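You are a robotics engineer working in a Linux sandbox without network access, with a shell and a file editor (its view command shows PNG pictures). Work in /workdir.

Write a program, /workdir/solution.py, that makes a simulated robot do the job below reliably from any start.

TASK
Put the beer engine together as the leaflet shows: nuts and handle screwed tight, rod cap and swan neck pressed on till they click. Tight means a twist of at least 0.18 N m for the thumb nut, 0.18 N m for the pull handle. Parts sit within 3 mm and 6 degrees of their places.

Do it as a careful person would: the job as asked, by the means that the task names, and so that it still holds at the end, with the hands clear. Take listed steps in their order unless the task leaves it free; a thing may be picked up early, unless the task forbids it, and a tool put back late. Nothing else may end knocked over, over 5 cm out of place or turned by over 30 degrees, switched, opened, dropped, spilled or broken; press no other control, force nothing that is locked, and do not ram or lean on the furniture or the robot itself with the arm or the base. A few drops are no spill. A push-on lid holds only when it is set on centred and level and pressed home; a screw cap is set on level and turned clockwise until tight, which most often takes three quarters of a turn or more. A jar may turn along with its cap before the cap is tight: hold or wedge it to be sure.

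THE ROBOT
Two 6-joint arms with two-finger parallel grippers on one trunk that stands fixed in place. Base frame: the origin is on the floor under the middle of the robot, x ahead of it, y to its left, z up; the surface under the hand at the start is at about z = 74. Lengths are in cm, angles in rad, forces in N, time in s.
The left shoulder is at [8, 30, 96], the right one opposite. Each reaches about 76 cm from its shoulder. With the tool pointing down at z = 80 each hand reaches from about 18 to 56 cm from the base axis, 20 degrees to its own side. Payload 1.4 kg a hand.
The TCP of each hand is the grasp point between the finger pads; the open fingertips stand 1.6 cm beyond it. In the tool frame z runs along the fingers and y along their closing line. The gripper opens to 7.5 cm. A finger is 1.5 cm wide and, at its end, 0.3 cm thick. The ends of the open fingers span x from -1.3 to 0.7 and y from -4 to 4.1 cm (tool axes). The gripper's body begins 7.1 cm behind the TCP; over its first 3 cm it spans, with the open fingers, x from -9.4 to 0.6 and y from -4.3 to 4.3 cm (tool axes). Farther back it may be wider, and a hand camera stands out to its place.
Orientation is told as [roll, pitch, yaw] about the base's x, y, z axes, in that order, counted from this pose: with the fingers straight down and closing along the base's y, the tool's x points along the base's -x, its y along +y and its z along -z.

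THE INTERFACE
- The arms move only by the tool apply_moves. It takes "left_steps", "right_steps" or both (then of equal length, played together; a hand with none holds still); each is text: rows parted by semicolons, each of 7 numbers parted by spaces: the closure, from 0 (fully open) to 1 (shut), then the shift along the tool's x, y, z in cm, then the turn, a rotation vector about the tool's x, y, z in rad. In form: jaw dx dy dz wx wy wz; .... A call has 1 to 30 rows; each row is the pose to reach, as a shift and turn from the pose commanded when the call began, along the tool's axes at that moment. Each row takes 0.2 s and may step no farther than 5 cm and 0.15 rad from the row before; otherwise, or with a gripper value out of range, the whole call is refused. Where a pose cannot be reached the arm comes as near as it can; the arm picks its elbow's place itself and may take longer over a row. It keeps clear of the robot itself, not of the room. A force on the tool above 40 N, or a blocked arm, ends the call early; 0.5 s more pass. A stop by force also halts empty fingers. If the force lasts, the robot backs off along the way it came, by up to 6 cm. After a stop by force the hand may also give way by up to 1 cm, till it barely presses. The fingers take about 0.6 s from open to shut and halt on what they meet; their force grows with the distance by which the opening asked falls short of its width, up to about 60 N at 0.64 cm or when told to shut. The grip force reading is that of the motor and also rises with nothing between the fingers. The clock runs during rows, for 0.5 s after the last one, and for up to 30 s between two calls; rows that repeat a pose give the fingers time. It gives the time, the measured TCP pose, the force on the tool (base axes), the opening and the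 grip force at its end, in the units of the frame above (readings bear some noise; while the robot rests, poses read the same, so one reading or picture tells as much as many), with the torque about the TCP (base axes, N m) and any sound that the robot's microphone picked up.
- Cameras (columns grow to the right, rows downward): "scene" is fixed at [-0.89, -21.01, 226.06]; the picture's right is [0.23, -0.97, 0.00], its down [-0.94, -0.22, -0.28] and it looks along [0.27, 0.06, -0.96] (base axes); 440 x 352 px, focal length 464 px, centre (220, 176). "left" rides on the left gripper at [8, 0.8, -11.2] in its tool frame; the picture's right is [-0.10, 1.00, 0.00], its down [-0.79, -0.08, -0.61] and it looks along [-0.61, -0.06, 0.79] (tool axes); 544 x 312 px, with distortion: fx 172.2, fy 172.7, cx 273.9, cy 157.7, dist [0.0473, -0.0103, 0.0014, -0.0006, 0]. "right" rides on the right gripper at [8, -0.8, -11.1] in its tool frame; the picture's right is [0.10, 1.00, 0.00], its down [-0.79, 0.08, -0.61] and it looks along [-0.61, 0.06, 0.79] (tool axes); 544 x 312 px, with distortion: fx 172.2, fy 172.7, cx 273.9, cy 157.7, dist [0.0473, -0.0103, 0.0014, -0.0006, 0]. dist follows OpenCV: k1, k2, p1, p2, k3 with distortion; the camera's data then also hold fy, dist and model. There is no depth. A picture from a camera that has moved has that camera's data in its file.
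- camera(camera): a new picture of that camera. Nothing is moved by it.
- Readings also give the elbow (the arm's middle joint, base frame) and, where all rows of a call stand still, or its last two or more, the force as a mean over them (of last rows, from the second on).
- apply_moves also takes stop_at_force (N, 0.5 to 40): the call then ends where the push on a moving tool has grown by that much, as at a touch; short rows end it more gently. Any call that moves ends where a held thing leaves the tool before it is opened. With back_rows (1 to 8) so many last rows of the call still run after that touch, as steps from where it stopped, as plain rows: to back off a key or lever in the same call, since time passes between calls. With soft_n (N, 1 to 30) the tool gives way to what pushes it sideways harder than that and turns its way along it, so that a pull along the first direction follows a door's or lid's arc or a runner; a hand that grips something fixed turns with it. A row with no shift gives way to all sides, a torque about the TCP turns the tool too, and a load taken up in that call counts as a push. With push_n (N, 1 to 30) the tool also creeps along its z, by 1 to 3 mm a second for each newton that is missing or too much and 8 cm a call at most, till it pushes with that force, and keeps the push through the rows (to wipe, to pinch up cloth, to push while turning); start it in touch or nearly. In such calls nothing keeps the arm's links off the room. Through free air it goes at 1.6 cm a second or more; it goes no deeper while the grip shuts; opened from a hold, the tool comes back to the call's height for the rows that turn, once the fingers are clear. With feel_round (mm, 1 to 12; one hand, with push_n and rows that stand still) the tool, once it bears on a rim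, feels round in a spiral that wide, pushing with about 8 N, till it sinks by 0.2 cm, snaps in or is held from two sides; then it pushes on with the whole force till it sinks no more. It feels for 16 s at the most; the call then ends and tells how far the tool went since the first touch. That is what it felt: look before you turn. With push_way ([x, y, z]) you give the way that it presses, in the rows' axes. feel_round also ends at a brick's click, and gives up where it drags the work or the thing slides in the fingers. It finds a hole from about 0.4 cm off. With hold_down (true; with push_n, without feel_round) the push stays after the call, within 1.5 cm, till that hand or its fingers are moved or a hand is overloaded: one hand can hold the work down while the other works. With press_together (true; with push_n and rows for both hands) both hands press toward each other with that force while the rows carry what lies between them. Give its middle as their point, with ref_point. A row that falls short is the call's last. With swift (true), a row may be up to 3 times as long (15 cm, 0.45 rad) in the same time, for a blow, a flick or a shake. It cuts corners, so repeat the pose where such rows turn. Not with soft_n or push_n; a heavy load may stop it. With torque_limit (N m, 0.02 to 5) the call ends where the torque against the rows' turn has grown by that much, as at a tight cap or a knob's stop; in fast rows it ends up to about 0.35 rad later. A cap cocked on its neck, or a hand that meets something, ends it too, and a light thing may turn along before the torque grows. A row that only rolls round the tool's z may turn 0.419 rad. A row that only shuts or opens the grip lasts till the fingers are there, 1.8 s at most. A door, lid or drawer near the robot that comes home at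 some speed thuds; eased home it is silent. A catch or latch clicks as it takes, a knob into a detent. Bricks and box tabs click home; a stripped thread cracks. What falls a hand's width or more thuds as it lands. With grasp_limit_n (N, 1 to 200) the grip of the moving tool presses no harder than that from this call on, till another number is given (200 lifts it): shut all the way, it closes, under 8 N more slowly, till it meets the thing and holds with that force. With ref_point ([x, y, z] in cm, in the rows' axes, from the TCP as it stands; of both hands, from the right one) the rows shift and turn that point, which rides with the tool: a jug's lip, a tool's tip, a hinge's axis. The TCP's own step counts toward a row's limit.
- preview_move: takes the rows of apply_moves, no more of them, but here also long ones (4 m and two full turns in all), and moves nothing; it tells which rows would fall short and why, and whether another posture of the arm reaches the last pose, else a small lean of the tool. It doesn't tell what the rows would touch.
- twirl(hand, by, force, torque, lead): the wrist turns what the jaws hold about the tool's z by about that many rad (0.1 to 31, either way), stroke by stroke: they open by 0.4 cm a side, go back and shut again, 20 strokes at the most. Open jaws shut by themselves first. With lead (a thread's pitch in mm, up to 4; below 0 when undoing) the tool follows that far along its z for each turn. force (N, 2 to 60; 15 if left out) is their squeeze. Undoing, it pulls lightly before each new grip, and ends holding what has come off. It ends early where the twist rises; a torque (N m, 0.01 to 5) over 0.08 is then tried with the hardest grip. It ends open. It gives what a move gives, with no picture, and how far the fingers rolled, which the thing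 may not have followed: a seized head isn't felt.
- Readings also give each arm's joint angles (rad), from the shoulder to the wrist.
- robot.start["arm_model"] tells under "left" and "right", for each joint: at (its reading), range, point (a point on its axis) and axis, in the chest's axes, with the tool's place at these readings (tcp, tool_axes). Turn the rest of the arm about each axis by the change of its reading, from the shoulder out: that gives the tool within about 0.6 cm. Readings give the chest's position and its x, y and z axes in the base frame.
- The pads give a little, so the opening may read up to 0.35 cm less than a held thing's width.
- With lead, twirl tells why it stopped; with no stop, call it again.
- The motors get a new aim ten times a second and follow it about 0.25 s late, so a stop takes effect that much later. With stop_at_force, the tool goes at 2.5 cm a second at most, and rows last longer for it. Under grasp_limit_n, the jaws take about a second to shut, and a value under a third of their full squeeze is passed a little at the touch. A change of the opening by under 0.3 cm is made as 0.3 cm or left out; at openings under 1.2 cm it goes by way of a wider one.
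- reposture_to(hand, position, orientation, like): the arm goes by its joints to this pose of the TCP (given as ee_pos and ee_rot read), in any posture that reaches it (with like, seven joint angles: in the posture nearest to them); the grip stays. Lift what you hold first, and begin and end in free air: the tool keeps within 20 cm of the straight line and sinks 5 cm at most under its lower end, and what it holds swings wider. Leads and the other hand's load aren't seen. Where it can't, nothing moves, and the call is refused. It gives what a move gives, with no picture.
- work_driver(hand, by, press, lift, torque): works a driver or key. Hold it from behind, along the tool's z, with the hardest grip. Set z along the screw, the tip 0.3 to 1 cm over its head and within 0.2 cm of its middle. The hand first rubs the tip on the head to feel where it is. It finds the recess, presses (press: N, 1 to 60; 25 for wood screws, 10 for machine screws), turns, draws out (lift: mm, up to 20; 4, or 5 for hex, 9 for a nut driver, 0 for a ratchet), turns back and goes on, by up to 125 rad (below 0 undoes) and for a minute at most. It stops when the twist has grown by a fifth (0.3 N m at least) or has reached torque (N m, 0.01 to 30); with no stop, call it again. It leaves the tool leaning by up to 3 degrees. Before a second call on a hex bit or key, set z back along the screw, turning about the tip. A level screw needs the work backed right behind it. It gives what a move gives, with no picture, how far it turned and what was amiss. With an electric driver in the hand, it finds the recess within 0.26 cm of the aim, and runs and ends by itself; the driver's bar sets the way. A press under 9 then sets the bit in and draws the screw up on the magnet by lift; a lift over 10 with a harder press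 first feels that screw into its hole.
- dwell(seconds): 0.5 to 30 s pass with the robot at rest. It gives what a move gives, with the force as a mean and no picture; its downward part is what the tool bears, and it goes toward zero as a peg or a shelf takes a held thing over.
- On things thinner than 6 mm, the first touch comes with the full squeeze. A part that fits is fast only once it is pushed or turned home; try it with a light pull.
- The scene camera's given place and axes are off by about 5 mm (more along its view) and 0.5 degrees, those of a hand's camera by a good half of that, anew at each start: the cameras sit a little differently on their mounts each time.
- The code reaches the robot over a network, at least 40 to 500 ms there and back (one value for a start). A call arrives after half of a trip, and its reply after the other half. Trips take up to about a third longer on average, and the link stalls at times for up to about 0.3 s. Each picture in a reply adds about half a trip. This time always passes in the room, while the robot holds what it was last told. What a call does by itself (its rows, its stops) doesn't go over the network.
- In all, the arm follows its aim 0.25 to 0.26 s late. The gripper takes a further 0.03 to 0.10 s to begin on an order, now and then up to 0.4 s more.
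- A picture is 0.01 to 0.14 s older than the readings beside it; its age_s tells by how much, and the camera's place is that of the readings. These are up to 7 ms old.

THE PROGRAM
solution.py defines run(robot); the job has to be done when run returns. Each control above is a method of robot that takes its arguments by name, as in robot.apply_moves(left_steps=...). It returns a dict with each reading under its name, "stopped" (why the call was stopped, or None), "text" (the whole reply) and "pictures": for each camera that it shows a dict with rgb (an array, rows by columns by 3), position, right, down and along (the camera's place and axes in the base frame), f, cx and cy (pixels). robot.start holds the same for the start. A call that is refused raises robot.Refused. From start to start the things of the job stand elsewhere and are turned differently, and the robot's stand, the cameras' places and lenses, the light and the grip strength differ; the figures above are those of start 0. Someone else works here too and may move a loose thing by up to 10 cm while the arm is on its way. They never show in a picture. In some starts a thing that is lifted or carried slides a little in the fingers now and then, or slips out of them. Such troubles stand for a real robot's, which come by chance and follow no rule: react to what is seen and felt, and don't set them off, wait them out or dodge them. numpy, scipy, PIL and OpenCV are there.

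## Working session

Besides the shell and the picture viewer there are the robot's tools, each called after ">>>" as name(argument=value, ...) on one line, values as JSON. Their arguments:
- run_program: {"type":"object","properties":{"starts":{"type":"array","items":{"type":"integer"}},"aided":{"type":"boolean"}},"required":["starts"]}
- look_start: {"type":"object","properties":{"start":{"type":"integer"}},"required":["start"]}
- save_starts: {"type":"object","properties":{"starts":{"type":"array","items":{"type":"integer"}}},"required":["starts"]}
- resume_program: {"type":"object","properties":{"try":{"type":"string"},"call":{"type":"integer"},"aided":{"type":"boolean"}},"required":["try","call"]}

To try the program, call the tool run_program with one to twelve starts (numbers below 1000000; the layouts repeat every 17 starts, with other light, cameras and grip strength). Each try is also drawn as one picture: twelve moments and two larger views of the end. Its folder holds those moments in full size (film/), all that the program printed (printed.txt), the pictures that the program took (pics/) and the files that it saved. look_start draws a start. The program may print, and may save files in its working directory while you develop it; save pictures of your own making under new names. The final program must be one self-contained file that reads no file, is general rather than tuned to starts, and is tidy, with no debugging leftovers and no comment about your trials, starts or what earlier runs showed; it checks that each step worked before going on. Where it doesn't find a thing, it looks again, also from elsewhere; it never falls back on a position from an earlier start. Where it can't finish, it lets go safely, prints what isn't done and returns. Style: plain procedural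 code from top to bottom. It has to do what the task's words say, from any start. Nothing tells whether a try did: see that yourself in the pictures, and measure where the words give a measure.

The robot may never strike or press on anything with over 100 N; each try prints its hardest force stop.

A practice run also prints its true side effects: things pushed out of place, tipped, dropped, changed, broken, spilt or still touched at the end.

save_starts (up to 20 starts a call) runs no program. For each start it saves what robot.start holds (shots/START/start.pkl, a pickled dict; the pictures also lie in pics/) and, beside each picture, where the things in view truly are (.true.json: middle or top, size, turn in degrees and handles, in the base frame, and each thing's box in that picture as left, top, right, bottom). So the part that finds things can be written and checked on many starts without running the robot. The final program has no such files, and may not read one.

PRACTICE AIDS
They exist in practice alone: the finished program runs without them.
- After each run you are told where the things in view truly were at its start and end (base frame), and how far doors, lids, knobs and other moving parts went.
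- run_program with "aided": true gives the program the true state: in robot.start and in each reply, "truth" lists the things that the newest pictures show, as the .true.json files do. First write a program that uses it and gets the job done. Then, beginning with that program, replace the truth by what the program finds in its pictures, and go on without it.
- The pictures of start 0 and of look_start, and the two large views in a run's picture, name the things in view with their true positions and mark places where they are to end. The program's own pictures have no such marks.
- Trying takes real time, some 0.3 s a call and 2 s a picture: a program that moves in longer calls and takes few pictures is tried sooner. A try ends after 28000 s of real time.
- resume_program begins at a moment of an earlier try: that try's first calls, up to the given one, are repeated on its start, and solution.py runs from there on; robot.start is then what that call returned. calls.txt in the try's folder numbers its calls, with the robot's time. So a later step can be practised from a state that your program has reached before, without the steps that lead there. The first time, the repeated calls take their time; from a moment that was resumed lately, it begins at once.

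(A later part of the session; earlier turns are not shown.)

>>> run_program(starts=[134,135,136,137,138,139,140,141,142,143,144,145], aided=false)

```text
start 134: the program ran to its end; ended at 1777 s after 1076 calls; force stops 1, the hardest at 54 N; side effects: none; picture: runs/062_start134/film.png
truly, at the start (base frame, cm): inlet poppet middle [35.0, 6.4, 75.3], turned 11.0 degrees; sealing ring middle [58.1, -39.7, 77.0], turned -89.0 degrees; pump cylinder middle [39.7, 35.0, 77.7], turned -160.0 degrees; piston middle [51.4, -13.8, 80.0], turned 10.0 degrees; cylinder head middle [36.4, -26.2, 75.3], turned -7.0 degrees; gland bush middle [65.6, 18.2, 75.1], turned -39.0 degrees; rocker arm middle [41.5, -41.6, 76.6], turned 50.0 degrees; pivot pin middle [57.1, -47.7, 76.8], turned -89.0 degrees; drip catcher middle [45.5, 2.8, 75.0], turned -173.0 degrees; pump clip middle [43.1, -61.9, 78.2], turned -67.0 degrees; thumb nut middle [31.6, -7.7, 74.8], turned 116.0 degrees; thumb nut middle [52.4, -6.8, 74.8], turned 3.0 degrees; rod cap middle [43.7, -14.4, 74.9], turned 158.0 degrees; swan neck middle [57.8, 17.7, 82.6], turned -86.0 degrees; pull handle middle [60.4, -53.7, 85.5], turned -89.0 degrees; parts block middle [53.6, 20.5, 75.0], turned -86.0 degrees
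truly, at the end (base frame, cm): sealing ring middle [62.0, -12.5, 76.4], turned -46.0 degrees; pump cylinder middle [62.0, -12.5, 80.4], turned -145.0 degrees; piston middle [62.0, -12.5, 83.8], turned 31.0 degrees; cylinder head middle [62.0, -11.1, 85.0], turned -90.0 degrees; gland bush middle [62.1, -12.5, 85.5], turned -136.0 degrees; rocker arm middle [62.1, -17.2, 90.2], turned -91.0 degrees; pivot pin middle [61.3, -21.0, 88.8], turned -89.0 degrees; drip catcher middle [62.0, -1.2, 77.2], turned 90.0 degrees; pump clip middle [61.3, -21.0, 94.2], turned -91.0 degrees; thumb nut middle [57.7, -12.5, 86.2], turned 29.0 degrees; thumb nut middle [66.3, -12.5, 86.2], turned 18.0 degrees; rod cap middle [62.1, -12.5, 89.6], turned -106.0 degrees; swan neck middle [61.9, -4.8, 93.0], turned -88.0 degrees; pull handle middle [62.0, -21.0, 100.7], turned -37.0 degrees
rocker arm: the right arm stopped in row 1 (right hand): the force on the tool passed its limit at 54 N (the readings are from after the stop); the commanded pose is now the measured one
rocker arm: the rocker arm sits badly in the hand
The beer engine is put together.

start 135: the program ran to its end; ended at 1797 s after 1013 calls; force stops 0; side effects: none; picture: runs/062_start135/film.png
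truly, at the start (base frame, cm): inlet poppet middle [54.3, 43.8, 75.3], turned 41.0 degrees; sealing ring middle [60.3, -38.0, 77.0], turned -98.0 degrees; pump cylinder middle [37.7, 20.8, 77.7], turned 8.0 degrees; piston middle [49.4, -8.2, 80.0], turned -15.0 degrees; cylinder head middle [38.3, -24.5, 75.3], turned 70.0 degrees; gland bush middle [32.9, 11.7, 75.1], turned -1.0 degrees; rocker arm middle [32.9, -53.8, 76.6], turned 99.0 degrees; pivot pin middle [58.0, -45.7, 76.8], turned -98.0 degrees; drip catcher middle [37.8, -5.2, 75.0], turned 114.0 degrees; pump clip middle [41.7, -54.5, 78.2], turned 73.0 degrees; thumb nut middle [52.9, -27.4, 74.8], turned 152.0 degrees; thumb nut middle [33.1, -42.6, 74.8], turned -104.0 degrees; rod cap middle [48.3, -17.6, 74.9], turned -97.0 degrees; swan neck middle [55.3, 15.8, 82.6], turned -96.0 degrees; pull handle middle [60.2, -52.1, 85.5], turned -98.0 degrees; parts block middle [51.7, 19.3, 75.0], turned -96.0 degrees
truly, at the end (base frame, cm): sealing ring middle [62.0, -12.6, 76.4], turned -163.0 degrees; pump cylinder middle [62.1, -12.5, 80.4], turned -46.0 degrees; piston middle [62.1, -12.5, 83.8], turned -37.0 degrees; cylinder head middle [62.1, -11.1, 85.0], turned -90.0 degrees; gland bush middle [62.1, -12.5, 85.5], turned -51.0 degrees; rocker arm middle [62.1, -17.3, 90.2], turned -91.0 degrees; pivot pin middle [61.2, -21.1, 88.8], turned -90.0 degrees; drip catcher middle [62.0, -1.3, 77.2], turned 91.0 degrees; pump clip middle [61.3, -21.1, 94.2], turned -91.0 degrees; thumb nut middle [66.3, -12.5, 86.2], turned -178.0 degrees; thumb nut middle [57.7, -12.5, 86.2], turned -8.0 degrees; rod cap middle [62.1, -12.5, 89.6], turned -95.0 degrees; swan neck middle [62.0, -4.8, 93.0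], turned -88.0 degrees; pull handle middle [62.0, -21.0, 100.7], turned -48.0 degrees; parts block middle [51.6, 19.4, 75.0], turned -96.0 degrees
The beer engine is put together.

start 136: the program ran to its end; ended at 1725 s after 1104 calls; force stops 0; side effects: none; picture: runs/062_start136/film.png
truly, at the start (base frame, cm): inlet poppet middle [52.8, 7.1, 75.3], turned 36.0 degrees; sealing ring middle [60.5, -37.6, 77.0], turned -125.0 degrees; pump cylinder middle [66.9, 21.0, 77.7], turned -22.0 degrees; piston middle [32.1, 18.8, 80.0], turned -102.0 degrees; cylinder head middle [29.5, -37.7, 75.3], turned -100.0 degrees; gland bush middle [55.7, 41.4, 75.1], turned 25.0 degrees; rocker arm middle [29.8, -51.0, 76.6], turned -107.0 degrees; pivot pin middle [55.0, -43.5, 76.8], turned -125.0 degrees; drip catcher middle [31.3, -2.8, 75.0], turned 122.0 degrees; pump clip middle [38.4, -53.3, 78.2], turned 77.0 degrees; thumb nut middle [40.7, 1.4, 74.8], turned -141.0 degrees; thumb nut middle [45.9, -5.9, 74.8], turned 58.0 degrees; rod cap middle [25.0, -20.3, 74.9], turned -51.0 degrees; swan neck middle [52.5, 17.8, 82.6], turned -96.0 degrees; pull handle middle [54.2, -50.3, 85.5], turned -125.0 degrees; parts block middle [48.8, 21.3, 75.0], turned -96.0 degrees
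truly, at the end (base frame, cm): sealing ring middle [57.0, -12.5, 76.4], turned 142.0 degrees; pump cylinder middle [57.0, -12.5, 80.4], turned -26.0 degrees; piston middle [57.1, -12.6, 83.8], turned -111.0 degrees; cylinder head middle [57.0, -11.0, 85.0], turned -90.0 degrees; gland bush middle [57.0, -12.6, 85.5], turned -5.0 degrees; rocker arm middle [57.0, -17.4, 90.2], turned -91.0 degrees; pivot pin middle [56.3, -21.1, 88.8], turned -90.0 degrees; drip catcher middle [57.1, -1.3, 77.2], turned 90.0 degrees; pump clip middle [56.3, -21.1, 94.2], turned -92.0 degrees; thumb nut middle [52.7, -12.5, 86.2], turned -171.0 degrees; thumb nut middle [61.3, -12.5, 86.2], turned 75.0 degrees; rod cap middle [57.1, -12.6, 89.6], turned -140.0 degrees; swan neck middle [57.0, -4.8, 93.0], turned -90.0 degrees; pull handle middle [57.0, -21.1, 100.7], turned -75.0 degrees; peg board middle [56.9, -43.0, 75.7], turned -124.0 degrees; parts block middle [36.5, 8.3, 75.0], turned 167.0 degrees
swan neck: the swan neck has turned in the hand
swan neck: the swan neck has turned in the hand
The beer engine is put together.

start 137: the program ran to its end; ended at 1769 s after 1038 calls; force stops 0; side effects: none; picture: runs/062_start137/film.png
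truly, at the start (base frame, cm): inlet poppet middle [40.1, 27.6, 75.3], turned 133.0 degrees; sealing ring middle [59.2, -11.2, 77.0], turned -117.0 degrees; pump cylinder middle [24.4, 30.1, 77.7], turned -57.0 degrees; piston middle [42.6, 40.8, 80.0], turned -73.0 degrees; cylinder head middle [36.4, 8.6, 75.3], turned -78.0 degrees; gland bush middle [21.0, 37.1, 75.1], turned -20.0 degrees; rocker arm middle [29.7, -11.5, 76.6], turned -163.0 degrees; pivot pin middle [54.5, -17.8, 76.8], turned -117.0 degrees; drip catcher middle [34.1, 37.4, 75.0], turned -83.0 degrees; pump clip middle [40.1, -29.4, 78.2], turned 64.0 degrees; thumb nut middle [35.3, 28.5, 74.8], turned -91.0 degrees; thumb nut middle [25.8, 22.9, 74.8], turned 50.0 degrees; rod cap middle [47.6, -1.3, 74.9], turned 45.0 degrees; swan neck middle [49.2, 53.4, 82.6], turned -96.0 degrees; pull handle middle [54.6, -24.6, 85.5], turned -117.0 degrees; peg board middle [56.2, -17.0, 75.7], turned -117.0 degrees
truly, at the end (base frame, cm): cylinder head middle [52.1, 18.9, 85.0], turned -90.0 degrees; gland bush middle [52.1, 17.4, 85.5], turned 135.0 degrees; rocker arm middle [52.1, 12.7, 90.2], turned -92.0 degrees; pivot pin middle [51.2, 8.9, 88.8], turned -90.0 degrees; drip catcher middle [52.0, 28.7, 77.2], turned 90.0 degrees; pump clip middle [51.2, 9.0, 94.2], turned -91.0 degrees; thumb nut middle [56.3, 17.5, 86.2], turned 47.0 degrees; thumb nut middle [47.7, 17.5, 86.2], turned 102.0 degrees; rod cap middle [52.2, 17.4, 89.6], turned 15.0 degrees; swan neck middle [52.1, 25.2, 93.0], turned -91.0 degrees; pull handle middle [52.0, 9.0, 100.7], turned -94.0 degrees; parts block middle [45.6, 56.8, 75.0], turned -96.0 degrees
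rocker arm: the right arm stopped in row 5 (right hand): the held thing left the tool; the commanded pose is now the measured one
The beer engine is put together.

start 138: the program ran to its end; ended at 2009 s after 1049 calls; force stops 0; side effects: none; picture: runs/062_start138/film.png
truly, at the start (base frame, cm): inlet poppet middle [35.3, 35.7, 75.3], turned -104.0 degrees; sealing ring middle [46.5, -4.2, 77.0], turned -91.0 degrees; pump cylinder middle [57.1, 50.0, 77.7], turned 124.0 degrees; piston middle [28.1, 18.6, 80.0], turned -89.0 degrees; cylinder head middle [28.9, 8.2, 75.3], turned -66.0 degrees; gland bush middle [24.4, 63.4, 75.1], turned 73.0 degrees; rocker arm middle [59.0, -29.2, 76.6], turned 9.0 degrees; pivot pin middle [45.1, -12.1, 76.8], turned -91.0 degrees; drip catcher middle [24.1, 28.5, 75.0], turned -86.0 degrees; pump clip middle [39.8, -29.3, 78.2], turned -47.0 degrees; thumb nut middle [57.7, 1.7, 74.8], turned -66.0 degrees; thumb nut middle [39.7, 22.7, 74.8], turned 19.0 degrees; rod cap middle [30.6, 28.7, 74.9], turned -167.0 degrees; swan neck middle [45.5, 46.6, 82.6], turned -88.0 degrees; pull handle middle [48.2, -18.2, 85.5], turned -91.0 degrees; peg board middle [46.4, -10.7, 75.7], turned -91.0 degrees
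truly, at the end (base frame, cm): sealing ring middle [52.0, 17.4, 76.4], turned -90.0 degrees; pump cylinder middle [52.1, 17.4, 80.4], turned 71.0 degrees; piston middle [52.0, 17.5, 83.8], turned 106.0 degrees; cylinder head middle [52.1, 19.0, 85.0], turned -91.0 degrees; gland bush middle [52.1, 17.5, 85.5], turned 15.0 degrees; rocker arm middle [52.0, 12.8, 90.2], turned -91.0 degrees; drip catcher middle [52.0, 28.7, 77.2], turned -90.0 degrees; pump clip middle [51.3, 9.1, 94.2], turned -91.0 degrees; thumb nut middle [47.7, 17.5, 86.2], turned -96.0 degrees; thumb nut middle [56.3, 17.5, 86.2], turned 110.0 degrees; rod cap middle [52.0, 17.5, 89.6], turned -110.0 degrees; swan neck middle [52.0, 25.2, 93.0], turned -89.0 degrees; pull handle middle [52.0, 9.1, 100.7], turned -53.0 degrees; parts block middle [41.4, 49.6, 75.0], turned -88.0 degrees
pull handle: the pull handle has turned in the hand
The beer engine is put together.

start 139: the program ran to its end; ended at 2469 s after 1244 calls; force stops 0; side effects: none; picture: runs/062_start139/film.png
truly, at the start (base frame, cm): inlet poppet middle [66.4, 46.5, 75.3], turned 8.0 degrees; sealing ring middle [52.7, -18.8, 77.0], turned -66.0 degrees; pump cylinder middle [34.0, 31.7, 77.7], turned 52.0 degrees; piston middle [45.1, 13.5, 80.0], turned 145.0 degrees; cylinder head middle [37.6, -9.8, 75.3], turned 20.0 degrees; gland bush middle [43.7, 21.8, 75.1], turned 47.0 degrees; rocker arm middle [30.9, -25.8, 76.6], turned -76.0 degrees; pivot pin middle [54.8, -26.6, 76.8], turned -66.0 degrees; drip catcher middle [35.7, 48.8, 75.0], turned 172.0 degrees; pump clip middle [39.8, -35.5, 78.2], turned -48.0 degrees; thumb nut middle [46.7, 6.0, 74.8], turned 71.0 degrees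; thumb nut middle [51.5, -1.8, 74.8], turned 35.0 degrees; rod cap middle [31.2, 10.2, 74.9], turned 39.0 degrees; swan neck middle [57.2, 35.9, 82.6], turned -90.0 degrees; pull handle middle [60.2, -30.9, 85.5], turned -66.0 degrees; parts block middle [53.2, 38.9, 75.0], turned -90.0 degrees
truly, at the end (base frame, cm): sealing ring middle [62.0, 7.5, 76.4], turned -88.0 degrees; pump cylinder middle [62.1, 7.5, 80.4], turned 109.0 degrees; piston middle [62.1, 7.5, 83.8], turned 40.0 degrees; cylinder head middle [62.0, 9.0, 85.0], turned -90.0 degrees; gland bush middle [62.1, 7.5, 85.5], turned 45.0 degrees; rocker arm middle [62.1, 2.8, 90.2], turned -91.0 degrees; pivot pin middle [61.3, -1.0, 88.8], turned -89.0 degrees; drip catcher middle [61.9, 18.7, 77.2], turned 90.0 degrees; pump clip middle [61.3, -1.0, 94.2], turned -91.0 degrees; thumb nut middle [57.7, 7.5, 86.2], turned 71.0 degrees; thumb nut middle [66.3, 7.5, 86.2], turned 102.0 degrees; rod cap middle [62.1, 7.5, 89.6], turned 105.0 degrees; swan neck middle [61.9, 15.2, 93.0], turned -88.0 degrees; pull handle middle [62.0, -0.9, 100.7], turned -31.0 degrees; parts block middle [52.7, 39.1, 75.0], turned -92.0 degrees
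inlet poppet: the inlet poppet is not where it was
piston: the left arm stopped in row 5 (left hand): the held thing left the tool; the commanded pose is now the measured one
pull handle: the right arm stopped in row 19 (right hand): the held thing left the tool; the commanded pose is now the measured one
The beer engine is put together.

start 140: the program ran to its end; ended at 1924 s after 1116 calls; force stops 0; side effects: none; picture: runs/062_start140/film.png
truly, at the start (base frame, cm): inlet poppet middle [66.2, 22.6, 75.3], turned -44.0 degrees; sealing ring middle [50.0, -20.0, 77.0], turned -90.0 degrees; pump cylinder middle [28.6, 51.4, 77.7], turned -72.0 degrees; piston middle [38.1, 26.1, 80.0], turned 116.0 degrees; cylinder head middle [32.8, -25.1, 75.3], turned 166.0 degrees; gland bush middle [43.8, 10.1, 75.1], turned 112.0 degrees; rocker arm middle [45.0, -47.7, 76.6], turned 151.0 degrees; pivot pin middle [48.8, -28.0, 76.8], turned -90.0 degrees; drip catcher middle [32.0, 15.9, 75.0], turned -155.0 degrees; pump clip middle [63.1, -27.4, 78.2], turned -146.0 degrees; thumb nut middle [37.5, 2.7, 74.8], turned -31.0 degrees; thumb nut middle [39.4, -6.5, 74.8], turned -7.0 degrees; rod cap middle [46.3, -12.0, 74.9], turned 35.0 degrees; swan neck middle [58.9, 40.4, 82.6], turned -71.0 degrees; pull handle middle [52.0, -34.0, 85.5], turned -90.0 degrees; peg board middle [50.0, -26.5, 75.7], turned -90.0 degrees
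truly, at the end (base frame, cm): sealing ring middle [57.0, 2.5, 76.4], turned -86.0 degrees; pump cylinder middle [57.0, 2.5, 80.4], turned -79.0 degrees; piston middle [57.1, 2.4, 83.8], turned 21.0 degrees; cylinder head middle [57.0, 4.0, 85.0], turned -90.0 degrees; gland bush middle [57.1, 2.4, 85.5], turned 106.0 degrees; rocker arm middle [57.1, -2.2, 90.2], turned -91.0 degrees; pivot pin middle [56.3, -6.0, 88.8], turned -90.0 degrees; drip catcher middle [57.0, 13.7, 77.2], turned 91.0 degrees; pump clip middle [56.3, -6.0, 94.2], turned -91.0 degrees; thumb nut middle [61.3, 2.5, 86.2], turned 99.0 degrees; thumb nut middle [52.7, 2.5, 86.2], turned -48.0 degrees; rod cap middle [57.1, 2.5, 89.6], turned 38.0 degrees; swan neck middle [57.0, 10.2, 93.0], turned -91.0 degrees; pull handle middle [57.0, -6.0, 100.7], turned -56.0 degrees; peg board middle [50.1, -26.5, 75.7], turned -90.0 degrees; parts block middle [54.1, 42.0, 75.0], turned -71.0 degrees
swan neck: the swan neck points past the drip catcher
The beer engine is put together.

start 141: the program ran to its end; ended at 2071 s after 1124 calls; force stops 0; side effects: none; picture: runs/062_start141/film.png
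truly, at the start (base frame, cm): inlet poppet middle [34.6, 32.0, 75.3], turned -150.0 degrees; sealing ring middle [53.2, -22.8, 77.0], turned -83.0 degrees; pump cylinder middle [45.4, 48.0, 77.7], turned 94.0 degrees; piston middle [45.9, 37.2, 80.0], turned 25.0 degrees; cylinder head middle [33.9, -25.6, 75.3], turned -54.0 degrees; gland bush middle [52.0, 0.1, 75.1], turned -137.0 degrees; rocker arm middle [35.0, -41.5, 76.6], turned 103.0 degrees; pivot pin middle [53.1, -30.9, 76.8], turned -83.0 degrees; drip catcher middle [41.9, 9.8, 75.0], turned -145.0 degrees; pump clip middle [63.4, -49.1, 78.2], turned 178.0 degrees; thumb nut middle [50.3, 18.5, 74.8], turned 160.0 degrees; thumb nut middle [48.7, -5.1, 74.8], turned -178.0 degrees; rod cap middle [34.9, -2.0, 74.9], turned 148.0 degrees; swan neck middle [64.9, 29.4, 82.6], turned -108.0 degrees; pull handle middle [57.0, -36.4, 85.5], turned -83.0 degrees; peg board middle [54.1, -29.3, 75.7], turned -83.0 degrees
truly, at the end (base frame, cm): sealing ring middle [62.1, -2.5, 76.4], turned -84.0 degrees; pump cylinder middle [62.0, -2.6, 80.4], turned -70.0 degrees; piston middle [62.1, -2.6, 83.8], turned -114.0 degrees; cylinder head middle [62.0, -1.1, 85.0], turned -90.0 degrees; gland bush middle [62.1, -2.6, 85.5], turned -161.0 degrees; rocker arm middle [62.1, -7.2, 90.2], turned -91.0 degrees; pivot pin middle [61.3, -11.0, 88.8], turned -90.0 degrees; drip catcher middle [61.9, 8.6, 77.2], turned 90.0 degrees; pump clip middle [61.3, -11.0, 94.2], turned -91.0 degrees; thumb nut middle [66.3, -2.5, 86.2], turned 118.0 degrees; thumb nut middle [57.7, -2.5, 86.2], turned -152.0 degrees; rod cap middle [62.1, -2.5, 89.6], turned 106.0 degrees; swan neck middle [62.0, 5.2, 93.0], turned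 -90.0 degrees; pull handle middle [62.0, -11.0, 100.7], turned -35.0 degrees; peg board middle [54.2, -29.3, 75.7], turned -82.0 degrees
pump cylinder: the left arm stopped in row 5 (left hand): the held thing left the tool; the commanded pose is now the measured one
pump cylinder: the pump cylinder slipped out of the hand
The beer engine is put together.

start 142: the program ran to its end; ended at 1712 s after 1027 calls; force stops 0; side effects: none; picture: runs/062_start142/film.png
truly, at the start (base frame, cm): inlet poppet middle [65.1, 40.8, 75.3], turned 28.0 degrees; sealing ring middle [52.4, -19.3, 77.0], turned -55.0 degrees; pump cylinder middle [36.1, 49.0, 77.7], turned -24.0 degrees; piston middle [28.8, 26.4, 80.0], turned 87.0 degrees; cylinder head middle [32.9, -6.9, 75.3], turned 49.0 degrees; gland bush middle [67.7, 34.6, 75.1], turned 156.0 degrees; rocker arm middle [34.2, -34.6, 76.6], turned -40.0 degrees; pivot pin middle [56.0, -26.6, 76.8], turned -55.0 degrees; drip catcher middle [39.1, 21.5, 75.0], turned 24.0 degrees; pump clip middle [29.8, -21.8, 78.2], turned 9.0 degrees; thumb nut middle [48.0, 11.8, 74.8], turned 3.0 degrees; thumb nut middle [46.8, -4.0, 74.8], turned 9.0 degrees; rod cap middle [30.3, 35.9, 74.9], turned -85.0 degrees; swan neck middle [54.3, 39.1, 82.6], turned -92.0 degrees; pull handle middle [62.1, -29.6, 85.5], turned -55.0 degrees; peg board middle [56.2, -24.6, 75.7], turned -55.0 degrees
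truly, at the end (base frame, cm): sealing ring middle [57.1, 7.4, 76.4], turned -86.0 degrees; pump cylinder middle [57.1, 7.5, 80.4], turned -20.0 degrees; piston middle [57.1, 7.4, 83.8], turned 153.0 degrees; cylinder head middle [57.1, 9.0, 85.0], turned -91.0 degrees; gland bush middle [57.1, 7.4, 85.5], turned 135.0 degrees; rocker arm middle [57.1, 2.7, 90.2], turned -91.0 degrees; pivot pin middle [56.3, -1.1, 88.8], turned -90.0 degrees; drip catcher middle [57.0, 18.8, 77.2], turned -90.0 degrees; pump clip middle [56.3, -1.0, 94.2], turned -91.0 degrees; thumb nut middle [52.7, 7.5, 86.2], turned -11.0 degrees; thumb nut middle [61.3, 7.5, 86.2], turned 77.0 degrees; rod cap middle [57.1, 7.4, 89.6], turned 123.0 degrees; swan neck middle [57.0, 15.2, 93.0], turned -88.0 degrees; pull handle middle [57.0, -1.0, 100.7], turned -10.0 degrees; parts block middle [50.4, 42.4, 75.0], turned -92.0 degrees
inlet poppet: the inlet poppet is not where it was
The beer engine is put together.

start 143: the program ran to its end; ended at 1628 s after 962 calls; force stops 0; side effects: none; picture: runs/062_start143/film.png
truly, at the start (base frame, cm): inlet poppet middle [37.8, 40.2, 75.3], turned -104.0 degrees; sealing ring middle [48.2, -24.5, 77.0], turned -95.0 degrees; pump cylinder middle [35.3, 23.3, 77.7], turned 136.0 degrees; piston middle [45.3, 15.7, 80.0], turned -88.0 degrees; cylinder head middle [32.5, -9.8, 75.3], turned 156.0 degrees; gland bush middle [44.4, 48.8, 75.1], turned 139.0 degrees; rocker arm middle [65.4, -22.9, 76.6], turned -81.0 degrees; pivot pin middle [46.3, -32.3, 76.8], turned -95.0 degrees; drip catcher middle [29.1, 9.4, 75.0], turned -64.0 degrees; pump clip middle [34.9, -53.5, 78.2], turned 164.0 degrees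; thumb nut middle [46.4, 3.2, 74.8], turned -93.0 degrees; thumb nut middle [28.3, -24.7, 74.8], turned -75.0 degrees; rod cap middle [42.2, -1.5, 74.9], turned -59.0 degrees; swan neck middle [55.0, 29.9, 82.6], turned -92.0 degrees; pull handle middle [49.0, -38.6, 85.5], turned -95.0 degrees; parts block middle [51.1, 33.1, 75.0], turned -92.0 degrees
truly, at the end (base frame, cm): sealing ring middle [57.0, -2.6, 76.4], turned -74.0 degrees; pump cylinder middle [57.1, -2.6, 80.4], turned 44.0 degrees; piston middle [57.1, -2.5, 83.8], turned -98.0 degrees; cylinder head middle [57.1, -1.0, 85.0], turned -89.0 degrees; gland bush middle [57.1, -2.5, 85.5], turned 46.0 degrees; rocker arm middle [57.1, -7.2, 90.2], turned -92.0 degrees; pivot pin middle [56.3, -10.9, 88.8], turned -90.0 degrees; drip catcher middle [57.0, 8.6, 77.2], turned -90.0 degrees; pump clip middle [56.3, -10.9, 94.2], turned -92.0 degrees; thumb nut middle [61.3, -2.5, 86.2], turned -112.0 degrees; thumb nut middle [52.7, -2.5, 86.2], turned -110.0 degrees; rod cap middle [57.2, -2.5, 89.6], turned -75.0 degrees; swan neck middle [56.9, 5.2, 93.0], turned -87.0 degrees; pull handle middle [57.0, -10.9, 100.7], turned -65.0 degrees; peg board middle [47.7, -31.0, 75.7], turned -94.0 degrees; parts block middle [51.1, 33.1, 75.0], turned -92.0 degrees
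The beer engine is put together.

start 144: the program ran to its end; ended at 1698 s after 1046 calls; force stops 0; side effects: none; picture: runs/062_start144/film.png
truly, at the start (base frame, cm): inlet poppet middle [41.2, 31.5, 75.3], turned -63.0 degrees; sealing ring middle [69.8, -13.8, 77.0], turned -104.0 degrees; pump cylinder middle [39.3, 54.7, 77.7], turned -103.0 degrees; piston middle [37.8, 38.0, 80.0], turned -56.0 degrees; cylinder head middle [35.7, -5.7, 75.3], turned 20.0 degrees; gland bush middle [49.1, 27.3, 75.1], turned -81.0 degrees; rocker arm middle [49.6, -39.3, 76.6], turned 94.0 degrees; pivot pin middle [66.7, -21.3, 76.8], turned -104.0 degrees; drip catcher middle [45.6, 16.7, 75.0], turned -52.0 degrees; pump clip middle [49.6, -22.6, 78.2], turned -96.0 degrees; thumb nut middle [32.0, 7.4, 74.8], turned 165.0 degrees; thumb nut middle [34.5, 16.6, 74.8], turned 49.0 degrees; rod cap middle [30.8, 30.9, 74.9], turned -82.0 degrees; swan neck middle [67.0, 41.1, 82.6], turned -91.0 degrees; pull handle middle [68.3, -27.9, 85.5], turned -104.0 degrees; peg board middle [68.2, -20.1, 75.7], turned -104.0 degrees
truly, at the end (base frame, cm): sealing ring middle [62.0, 7.5, 76.4], turned -119.0 degrees; pump cylinder middle [62.0, 7.4, 80.4], turned -118.0 degrees; piston middle [62.1, 7.4, 83.8], turned -153.0 degrees; cylinder head middle [62.1, 9.0, 85.0], turned -91.0 degrees; gland bush middle [62.1, 7.4, 85.5], turned -52.0 degrees; rocker arm middle [62.1, 2.7, 90.2], turned -92.0 degrees; pivot pin middle [61.3, -1.1, 88.8], turned -90.0 degrees; drip catcher middle [61.9, 18.7, 77.2], turned -90.0 degrees; pump clip middle [61.3, -1.1, 94.2], turned -92.0 degrees; thumb nut middle [57.7, 7.5, 86.2], turned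 -137.0 degrees; thumb nut middle [66.3, 7.5, 86.2], turned -175.0 degrees; rod cap middle [62.2, 7.4, 89.6], turned 162.0 degrees; swan neck middle [62.0, 15.2, 93.0], turned -89.0 degrees; pull handle middle [62.0, -1.1, 100.7], turned -62.0 degrees
The beer engine is put together.

start 145: the program ran to its end; ended at 1998 s after 1121 calls; force stops 0; side effects: none; picture: runs/062_start145/film.png
truly, at the start (base frame, cm): inlet poppet middle [41.8, 34.7, 75.3], turned 56.0 degrees; sealing ring middle [54.5, -23.8, 77.0], turned -109.0 degrees; pump cylinder middle [45.7, 47.1, 77.7], turned -100.0 degrees; piston middle [35.9, 24.6, 80.0], turned -174.0 degrees; cylinder head middle [34.4, -21.4, 75.3], turned 64.0 degrees; gland bush middle [52.2, 8.4, 75.1], turned -81.0 degrees; rocker arm middle [32.6, -36.9, 76.6], turned 105.0 degrees; pivot pin middle [50.8, -31.0, 76.8], turned -109.0 degrees; drip catcher middle [44.6, 11.4, 75.0], turned 104.0 degrees; pump clip middle [61.0, -53.8, 78.2], turned -145.0 degrees; thumb nut middle [75.2, -20.8, 74.8], turned -41.0 degrees; thumb nut middle [47.8, -10.6, 74.8], turned -122.0 degrees; rod cap middle [39.2, 1.9, 74.9], turned -37.0 degrees; swan neck middle [63.2, 30.1, 82.6], turned -85.0 degrees; pull handle middle [51.9, -37.7, 85.5], turned -109.0 degrees; peg board middle [52.4, -29.9, 75.7], turned -109.0 degrees
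truly, at the end (base frame, cm): sealing ring middle [62.0, -2.5, 76.4], turned -177.0 degrees; pump cylinder middle [62.0, -2.5, 80.4], turned 170.0 degrees; piston middle [62.1, -2.5, 83.8], turned 101.0 degrees; cylinder head middle [62.1, -1.0, 85.0], turned -91.0 degrees; gland bush middle [62.1, -2.5, 85.6], turned -89.0 degrees; rocker arm middle [62.1, -7.3, 90.2], turned -92.0 degrees; pivot pin middle [61.3, -11.1, 88.8], turned -90.0 degrees; drip catcher middle [62.0, 8.7, 77.2], turned 89.0 degrees; pump clip middle [61.3, -11.1, 94.2], turned -92.0 degrees; thumb nut middle [57.7, -2.5, 86.2], turned -13.0 degrees; thumb nut middle [66.3, -2.5, 86.2], turned -78.0 degrees; rod cap middle [62.2, -2.5, 89.6], turned -58.0 degrees; swan neck middle [62.1, 5.2, 93.0], turned -91.0 degrees; pull handle middle [62.0, -11.1, 100.7], turned -93.0 degrees; peg board middle [52.5, -30.0, 75.7], turned -109.0 degrees
swan neck: the swan neck points past the drip catcher
The beer engine is put together.
```

```bash
cd /workdir && ls runs/062_start136 && ls runs/062_start136/film | head -20 && cat runs/062_start136/printed.txt && ls runs/062_start136/pics | wc -l && sed -n 1,3p runs/062_start136/calls.txt | cut -c1-250
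```

```text
calls.txt
film
film.png
pics
printed.txt
solution.py
00_0s.png
01_37s.png
02_129s.png
03_189s.png
04_268s.png
05_417s.png
06_576s.png
07_899s.png
08_1052s.png
09_1231s.png
10_1516s.png
11_1725s.png
swan neck: the swan neck has turned in the hand
swan neck: the swan neck has turned in the hand
The beer engine is put together.
870
1 0.8 s apply_moves
2 1.6 s apply_moves
3 3.7 s apply_moves
```

View /workdir/runs/062_start136/film.png

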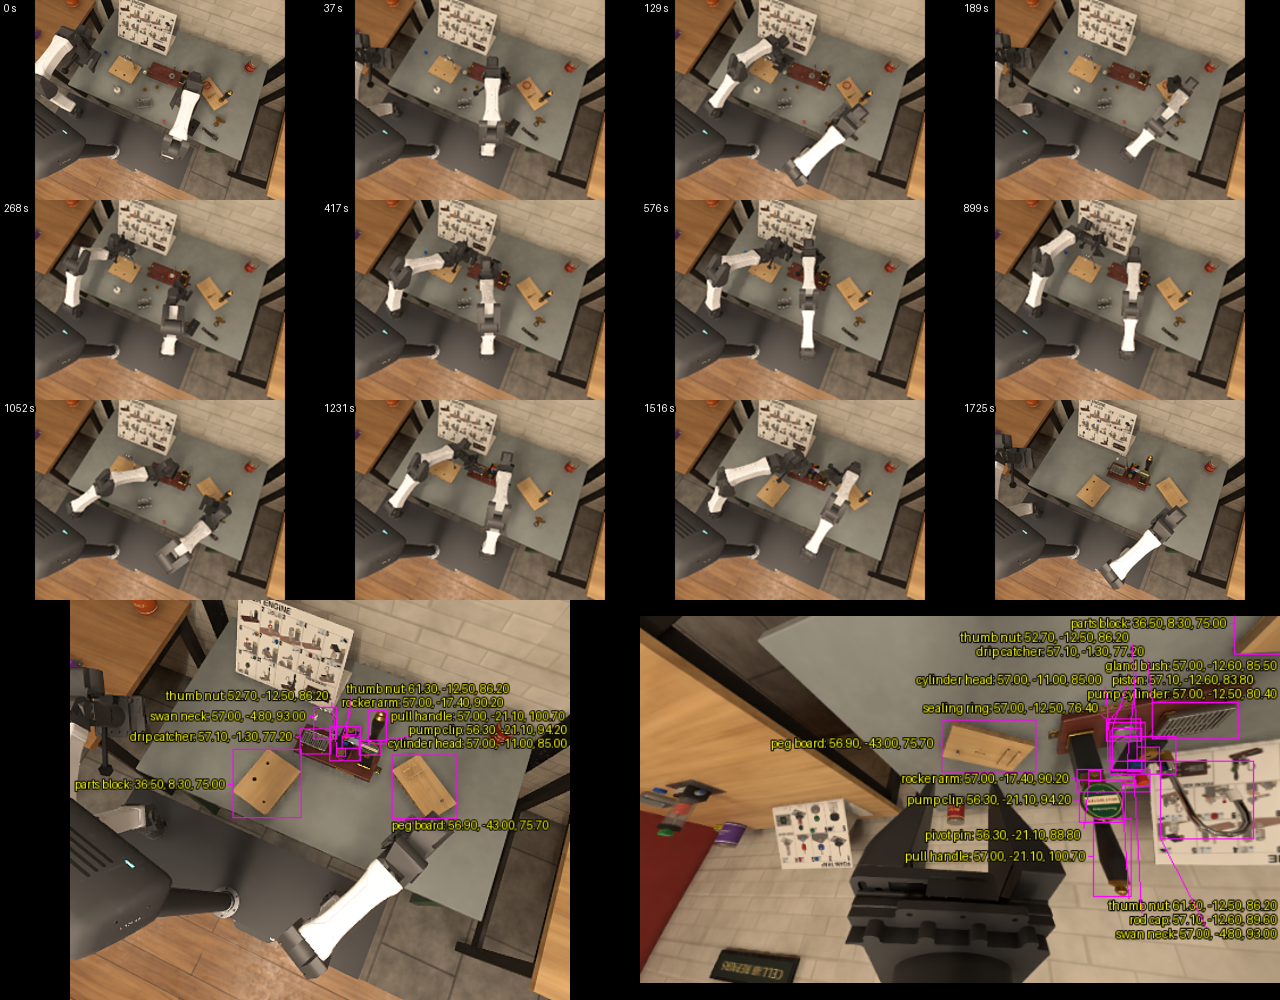

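```bash
cd /workdir && cat dev/pm.py; awk '$2>1215 && $2<1470' runs/062_start136/calls.txt | awk '{printf "%s:%s:%s ", $1,int($2),substr($4,1,3)}' | fold -w 220; echo; ls runs/062_start136/pics | tail -3
```

```text
# pm.py run from to [step] [cols] [scale]: mosaic of the program's own pictures
import sys,glob,os,cv2,numpy as np
run=glob.glob(f'/workdir/runs/{int(sys.argv[1].split(":")[0]):03d}_start{sys.argv[1].split(":")[1]}')[0]
a,b=int(sys.argv[2]),int(sys.argv[3]); st=int(sys.argv[4]) if len(sys.argv)>4 else 1; cols=int(sys.argv[5]) if len(sys.argv)>5 else 5; sc=float(sys.argv[6]) if len(sys.argv)>6 else .6
fs=sorted(glob.glob(run+'/pics/*.png'),key=lambda f:int(os.path.basename(f).split('_')[0]))
ims=[]
for f in [f for f in fs if a<=int(os.path.basename(f).split('_')[0])<=b][::st]:
    im=cv2.resize(cv2.imread(f)[:230],None,fx=sc,fy=sc,interpolation=cv2.INTER_AREA)[::-1,::-1].copy()
    cv2.putText(im,os.path.basename(f)[:-4],(3,14),0,.5,(0,255,255),1); ims.append(im)
while len(ims)%cols: ims.append(0*ims[0])
cv2.imwrite('/workdir/tmp/a.png',np.vstack([np.hstack(ims[i:i+cols]) for i in range(0,len(ims),cols)])); print(len(ims))
740:1217:app 741:1217:cam 742:1218:app 743:1218:cam 744:1220:app 745:1220:cam 746:1221:app 747:1223:app 748:1224:app 749:1225:app 750:1225:cam 751:1230:app 752:1234:app 753:1234:cam 754:1234:cam 755:1234:cam 756:1237:app
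 757:1237:cam 758:1237:cam 759:1239:app 760:1239:cam 761:1239:cam 762:1242:app 763:1242:cam 764:1242:cam 765:1244:app 766:1245:app 767:1246:app 768:1247:app 769:1247:app 770:1247:cam 771:1248:cam 772:1249:app 773:1250:ap
p 774:1251:app 775:1252:cam 776:1252:cam 777:1259:app 778:1259:cam 779:1260:app 780:1261:app 781:1261:cam 782:1263:app 783:1263:cam 784:1264:app 785:1266:app 786:1267:app 787:1269:app 788:1269:cam 789:1272:app 790:1275:a
pp 791:1278:app 792:1279:cam 793:1279:cam 794:1279:cam 795:1282:app 796:1282:cam 797:1282:cam 798:1284:app 799:1284:cam 800:1284:cam 801:1286:app 802:1287:cam 803:1287:cam 804:1289:app 805:1290:app 806:1290:app 807:1291:
app 808:1291:cam 809:1291:cam 810:1294:app 811:1294:cam 812:1294:cam 813:1296:app 814:1296:cam 815:1296:cam 816:1298:app 817:1300:app 818:1300:app 819:1300:cam 820:1301:cam 821:1303:app 822:1303:cam 823:1303:cam 824:1305
:app 825:1305:cam 826:1306:cam 827:1307:app 828:1308:app 829:1309:app 830:1309:cam 831:1310:cam 832:1312:app 833:1312:cam 834:1312:cam 835:1314:app 836:1314:cam 837:1315:cam 838:1316:app 839:1317:app 840:1317:cam 841:131
9:app 842:1320:app 843:1321:cam 844:1321:cam 845:1321:cam 846:1324:app 847:1324:cam 848:1324:cam 849:1326:app 850:1327:cam 851:1327:cam 852:1329:app 853:1329:cam 854:1329:cam 855:1331:app 856:1332:app 857:1333:app 858:13
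33:cam 859:1333:cam 860:1336:app 861:1336:cam 862:1336:cam 863:1338:app 864:1338:cam 865:1339:cam 866:1341:app 867:1342:app 868:1343:app 869:1343:cam 870:1343:cam 871:1345:app 872:1345:cam 873:1346:cam 874:1348:app 875:1
348:cam 876:1348:cam 877:1350:app 878:1351:app 879:1352:app 880:1352:cam 881:1353:cam 882:1355:app 883:1355:cam 884:1355:cam 885:1357:app 886:1357:cam 887:1358:cam 888:1360:app 889:1360:app 890:1361:app 891:1362:cam 892:
1362:cam 893:1364:app 894:1364:cam 895:1364:cam 896:1367:app 897:1367:cam 898:1367:cam 899:1368:app 900:1369:app 901:1369:cam 902:1375:app 903:1376:app 904:1377:app 905:1378:app 906:1379:app 907:1381:app 908:1383:app 909
:1389:app 910:1390:cam 911:1396:app 912:1396:cam 913:1398:app 914:1398:cam 915:1405:app 916:1405:cam 917:1406:app 918:1407:app 919:1408:cam 920:1409:app 921:1409:cam 922:1410:app 923:1412:app 924:1413:app 925:1414:app 92
6:1414:cam 927:1420:app 928:1423:app 929:1423:cam 930:1423:cam 931:1423:cam 932:1427:app 933:1427:cam 934:1427:cam 935:1429:app 936:1429:cam 937:1429:cam 938:1432:app 939:1432:cam 940:1432:cam 941:1434:app 942:1436:app 9
43:1436:cam 944:1436:cam 945:1438:app 946:1439:app 947:1440:app 948:1441:app 949:1442:app 950:1443:app 951:1443:cam 952:1443:cam 953:1445:app 954:1446:app 955:1446:cam 956:1446:cam 957:1448:app 958:1449:app 959:1450:app 
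960:1455:app 961:1458:app 962:1458:cam 963:1464:app 964:1464:cam 965:1469:app 966:1469:cam 
996_right.png
999_left.json
999_left.png
```

```bash
cd /workdir && cat src/88_steps.py src/90_main.py
```

```text
# ---------------------------------------------------------------- the leaflet's steps

def new_step(name, seat, entries, home=0.25, finish=release, fasten=None, wider=0.7, on=None, mate=None, guided=-9,
             leans=np.eye(4)[None], tight=False, foot=(0, 0)):
    """A step puts a part on its seat, a pose in the engine frame, coming in along the seat's z.

    Entries are the distances from the seat at which it has to find a hole or a peg, and it is home when
    it is that near. Where it goes onto another part, the mate is the point of that part which it meets,
    and which guides it down to the given distance. A tight part may need a firm push all the way. A part
    with a broad foot, given by its half sizes, may get stuck with one edge up.
    """
    stuck = [] if finish is start_thread else [*pose(on_axis(0.6, 1.2))]
    stuck += [shift(z=entries[0] / 2) @ spin(axis, side * entries[0] / 2 / half)
              for axis, half in zip((EY, EX), foot) if half for side in (-1, 1)]
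    return SimpleNamespace(name=name, seat=seat, entries=entries, home=home, finish=finish, fasten=fasten, wider=wider,
                           on=on, mate=mate, guided=guided, leans=leans, tight=tight, pressed=finish is press,
                           foot=foot, stuck=stuck, sweep=16 if finish is start_thread else 1)


def hinged(*degrees):
    """Leans about a part's near edge."""
    return shift(y=-2.8) @ spin(EX, np.array(degrees) * DEG) @ shift(y=2.8)


STEPS = [
    new_step("sealing ring", shift(z=2.07), [0.45], 0.3, hook, tamp, wider=0.9,
             leans=np.concatenate([ROUND[::4] @ shift(0, -0.2, 1.45) @ spin(EX, lean * DEG) for lean in (7, 13)])),
    new_step("inlet poppet", shift(z=2.5), [1.02], wider=0.6),
    new_step("pump cylinder", shift(z=2.57), [0.95], wider=0.8),
    new_step("piston", shift(z=3.78), [6.3], 0.35, wider=0.8, on="pump cylinder", mate=(0, 0, 7.5), tight=True),
    new_step("cylinder head", shift(z=9.76), [6.0, 2.49], wider=0.8),
    new_step("thumb nut", shift(0, STUD, 11.31), [1.3], 0.95, start_thread, screw_loosely),
    new_step("thumb nut", shift(0, -STUD, 11.31), [1.3], 0.95, start_thread, screw_pair),
    new_step("gland bush", shift(z=10.32), [5.48, 3.18, 0.98], on="piston", mate=(0, 0, 11), guided=1.8, tight=True),
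    new_step("rocker arm", shift(POST, 0, 13.56), [2.35], 0.3),
    new_step("rod cap", shift(z=14.62), [1.2], 0.8, press, on="piston", mate=(0, 0, 11.9)),
    new_step("pivot pin", shift(POST, 2.39, 14.74) @ SIDEWAYS, [4.45], tight=True),
    new_step("drip catcher", shift(-11.2, 0.04, 2.07), [0.62], 0.25, lodge, leans=hinged(0, 5, 10, 15, 20), foot=(5, 2.8)),
    new_step("swan neck", shift(OUTLET, 0, 10.76), [1.57], 0.3, press, check_spout, wider=0.8,
             on="cylinder head", mate=(OUTLET, 0, 2.5)),
    new_step("pump clip", shift(POST, 0, 15.91), [2.78, 1.14], 0.35, on="rocker arm", mate=(0, 0, 3.5),
             leans=np.concatenate([hinged(0, 3) @ spin(EZ, yaw * DEG) for yaw in (-3, 0, 3)])),
    new_step("pull handle", shift(POST, 0, 17.2), [1.49], 0.92, start_thread, screw_tight, on="rocker arm", mate=(0, 0, 5)),
]


# ---------------------------------------------------------------- the job

def fetch(part, step):
    """Takes a part in a grip that can bring it to its seat, putting it down and gripping it anew where needed."""
    for _ in range(5):
        calibrate()
        move = plan_move(part, step)
        part.failures.append(move)
        take(part, move)
        part.failures.pop()
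        if move.arm.load and move.final:
            return
        if move.arm.load:
            check_load(move.arm)
            put_down(part, move)
    raise Trouble(f"no grip brings the {part.name} to its place")


def is_home(step, found):
    """Whether a fit shows a part on its seat. The ring may lean round the boss, as the cylinder pushes it down."""
    off = inverse(world.engine @ step.seat) @ found.T
    leaning = step.fasten is tamp and length(off[:2, 3]) < 0.25 and off[2, 3] < 1.15
    askew = length(untwist(off @ KINDS[step.name].spins)[:, 3:]).min()
    deep = -0.38 < off[2, 3] + np.abs(off[2, :2]) @ step.foot < (step.home + 0.03 if step.tight else 0.38)
    return found.score > 0.1 and (leaning or deep and length(off[:2, 3]) < 0.5 and askew < 9 * DEG)


def find_at_seat(part, step):
    """The best fit, in pictures from near by, of a part that is on its seat or stuck on its way there."""
    part.T = world.engine @ step.seat
    views = [view for view, _ in seat_sights(close_views(part), part)]
    read_colours(views, part)
    places = part.T @ [*pose(on_axis(*np.arange(0, step.entries[0] + 0.8, 0.6))), *step.stuck[2:]]
    straight_on, askew = (examine(views, part, places, (0.12, 0.12, 0.2, lean, lean, 0.04))[0] for lean in (0.02, 0.12))
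    return askew if askew.score > straight_on.score + 0.06 else straight_on


def find_again(part, step):
    """Looks for a part that no hand holds: at its seat if it was last near there, and then all over the table."""
    calibrate()
    last, seat, part.placed = part.T, world.engine @ step.seat, False
    found = find_at_seat(part, step) if length((last - seat)[:3, 3]) < step.entries[0] + 3 else SimpleNamespace(merit=0)
    if found.merit < 0.25:
        views = survey(table_views)
        learn_from(views)
        read_colours(views)
        find_moved(views, part)
        read_colours(views, part)
        look_closer(part, rank(views, part, [*guesses(views, part)] + [last] * (not found.merit)))
        if part.sure and part.merit > 1.3 * found.merit:
            if length((part.T - last)[:3, 3]) > 1.5:
                part.failures, part.lift, part.doubts = [], 2.5 * EZ, 0
            return
    if found.merit < 0.1:
        part.T = last
        raise Trouble(f"the {part.name} is not in sight")
    off = inverse(seat) @ found.T
    caught = length(off[:2, 3]) < 0.6 and off[2, 3] < 1.2 and (off[2, 2] > np.cos(9 * DEG) or step.fasten is tamp)
    part.placed = (caught and part.doubts < 2 if step.fasten else is_home(step, found)) and world.clicked >= step.pressed
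    part.T, part.sure, part.lift, part.lean = found.T, True, (step.entries[0] + 1.5 - off[2, 3]) * way_out(step), 0.04


def recover(part, step):
    """After a mishap, draws the hands back. A part that sits well in the hand gets a second try; any other is looked for."""
    for arm in world.arms:
        if arm.load and world.clicked:
            let_go(arm, part.move, step.wider)
        free_hand(arm)
    if any(arm.load for arm in world.arms):
        part.failures.append(part.move)
        if sum(move is part.move for move in part.failures) > part.sure:
            lay_aside(part, part.move)
            look_closer(part, [SimpleNamespace(T=part.T, merit=1)])
    else:
        for arm in world.arms:
            park(arm)
        find_again(part, step)


def carry_out(step, part):
    """Does one step of the leaflet and checks it, with several attempts. Two looks from near by outweigh a failed check."""
    part.seat, step.support, world.clicked, seen_home = step.seat, named(step.on), False, 0
    for attempt in range(9):
        try:
            if attempt or not part.sure:
                recover(part, step)
            seen_home, world.fell = seen_home + 1 if part.placed and not step.fasten else 0, False
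            if not part.placed:
                if not any(arm.load for arm in world.arms):
                    fetch(part, step)
                bring(part, step, part.move)
                insert(part, step, part.move)
                step.finish(part, step, part.move)
                part.placed, part.T = True, part.T if step.fasten else world.engine @ step.seat
            if step.fasten:
                step.fasten(part)
            if world.fell or seen_home < 2 and not is_home(step, check_seat(part, step.stuck, 0.5 if step.stuck else 0.2)):
                raise Trouble(f"the {part.name} is not on its seat")
            part.T = world.engine @ step.seat
            return
        except MISHAPS as trouble:
            print(f"{step.name}: {trouble}")
    raise Trouble(f"the {step.name} could not be fitted")


def clear_hands():
    """Puts down whatever is still held and takes both arms away."""
    for action in (free_hand, lambda arm: arm.load and lay_aside(arm.load, arm.load.move), park):
        for arm in world.arms:
            try:
                action(arm)
            except MISHAPS as trouble:
                print(f"clearing the hands: {trouble}")


def begin(robot):
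    """Sets up the arms' records and surveys the table, again from elsewhere if something is not found."""
    world.robot, world.chance = robot, np.random.default_rng(0)
    world.arms = [new_arm(side, robot.start) for side in ("left", "right")]
    for _ in range(3):
        try:
            return get_bearings()
        except MISHAPS as trouble:
            print(f"survey: {trouble}")
    raise Trouble("the things were not found")


def run(robot):
    steps = list(STEPS)
    try:
        begin(robot)
        while steps:
            carry_out(steps[0], next(thing for thing in world.things if thing.name == steps[0].name and not thing.placed))
            steps.pop(0)
        print("The beer engine is put together.")
    except Trouble as trouble:
        print(f"Stopped, as {trouble}. Not fitted: {', '.join(step.name for step in steps)}.")
    clear_hands()
```

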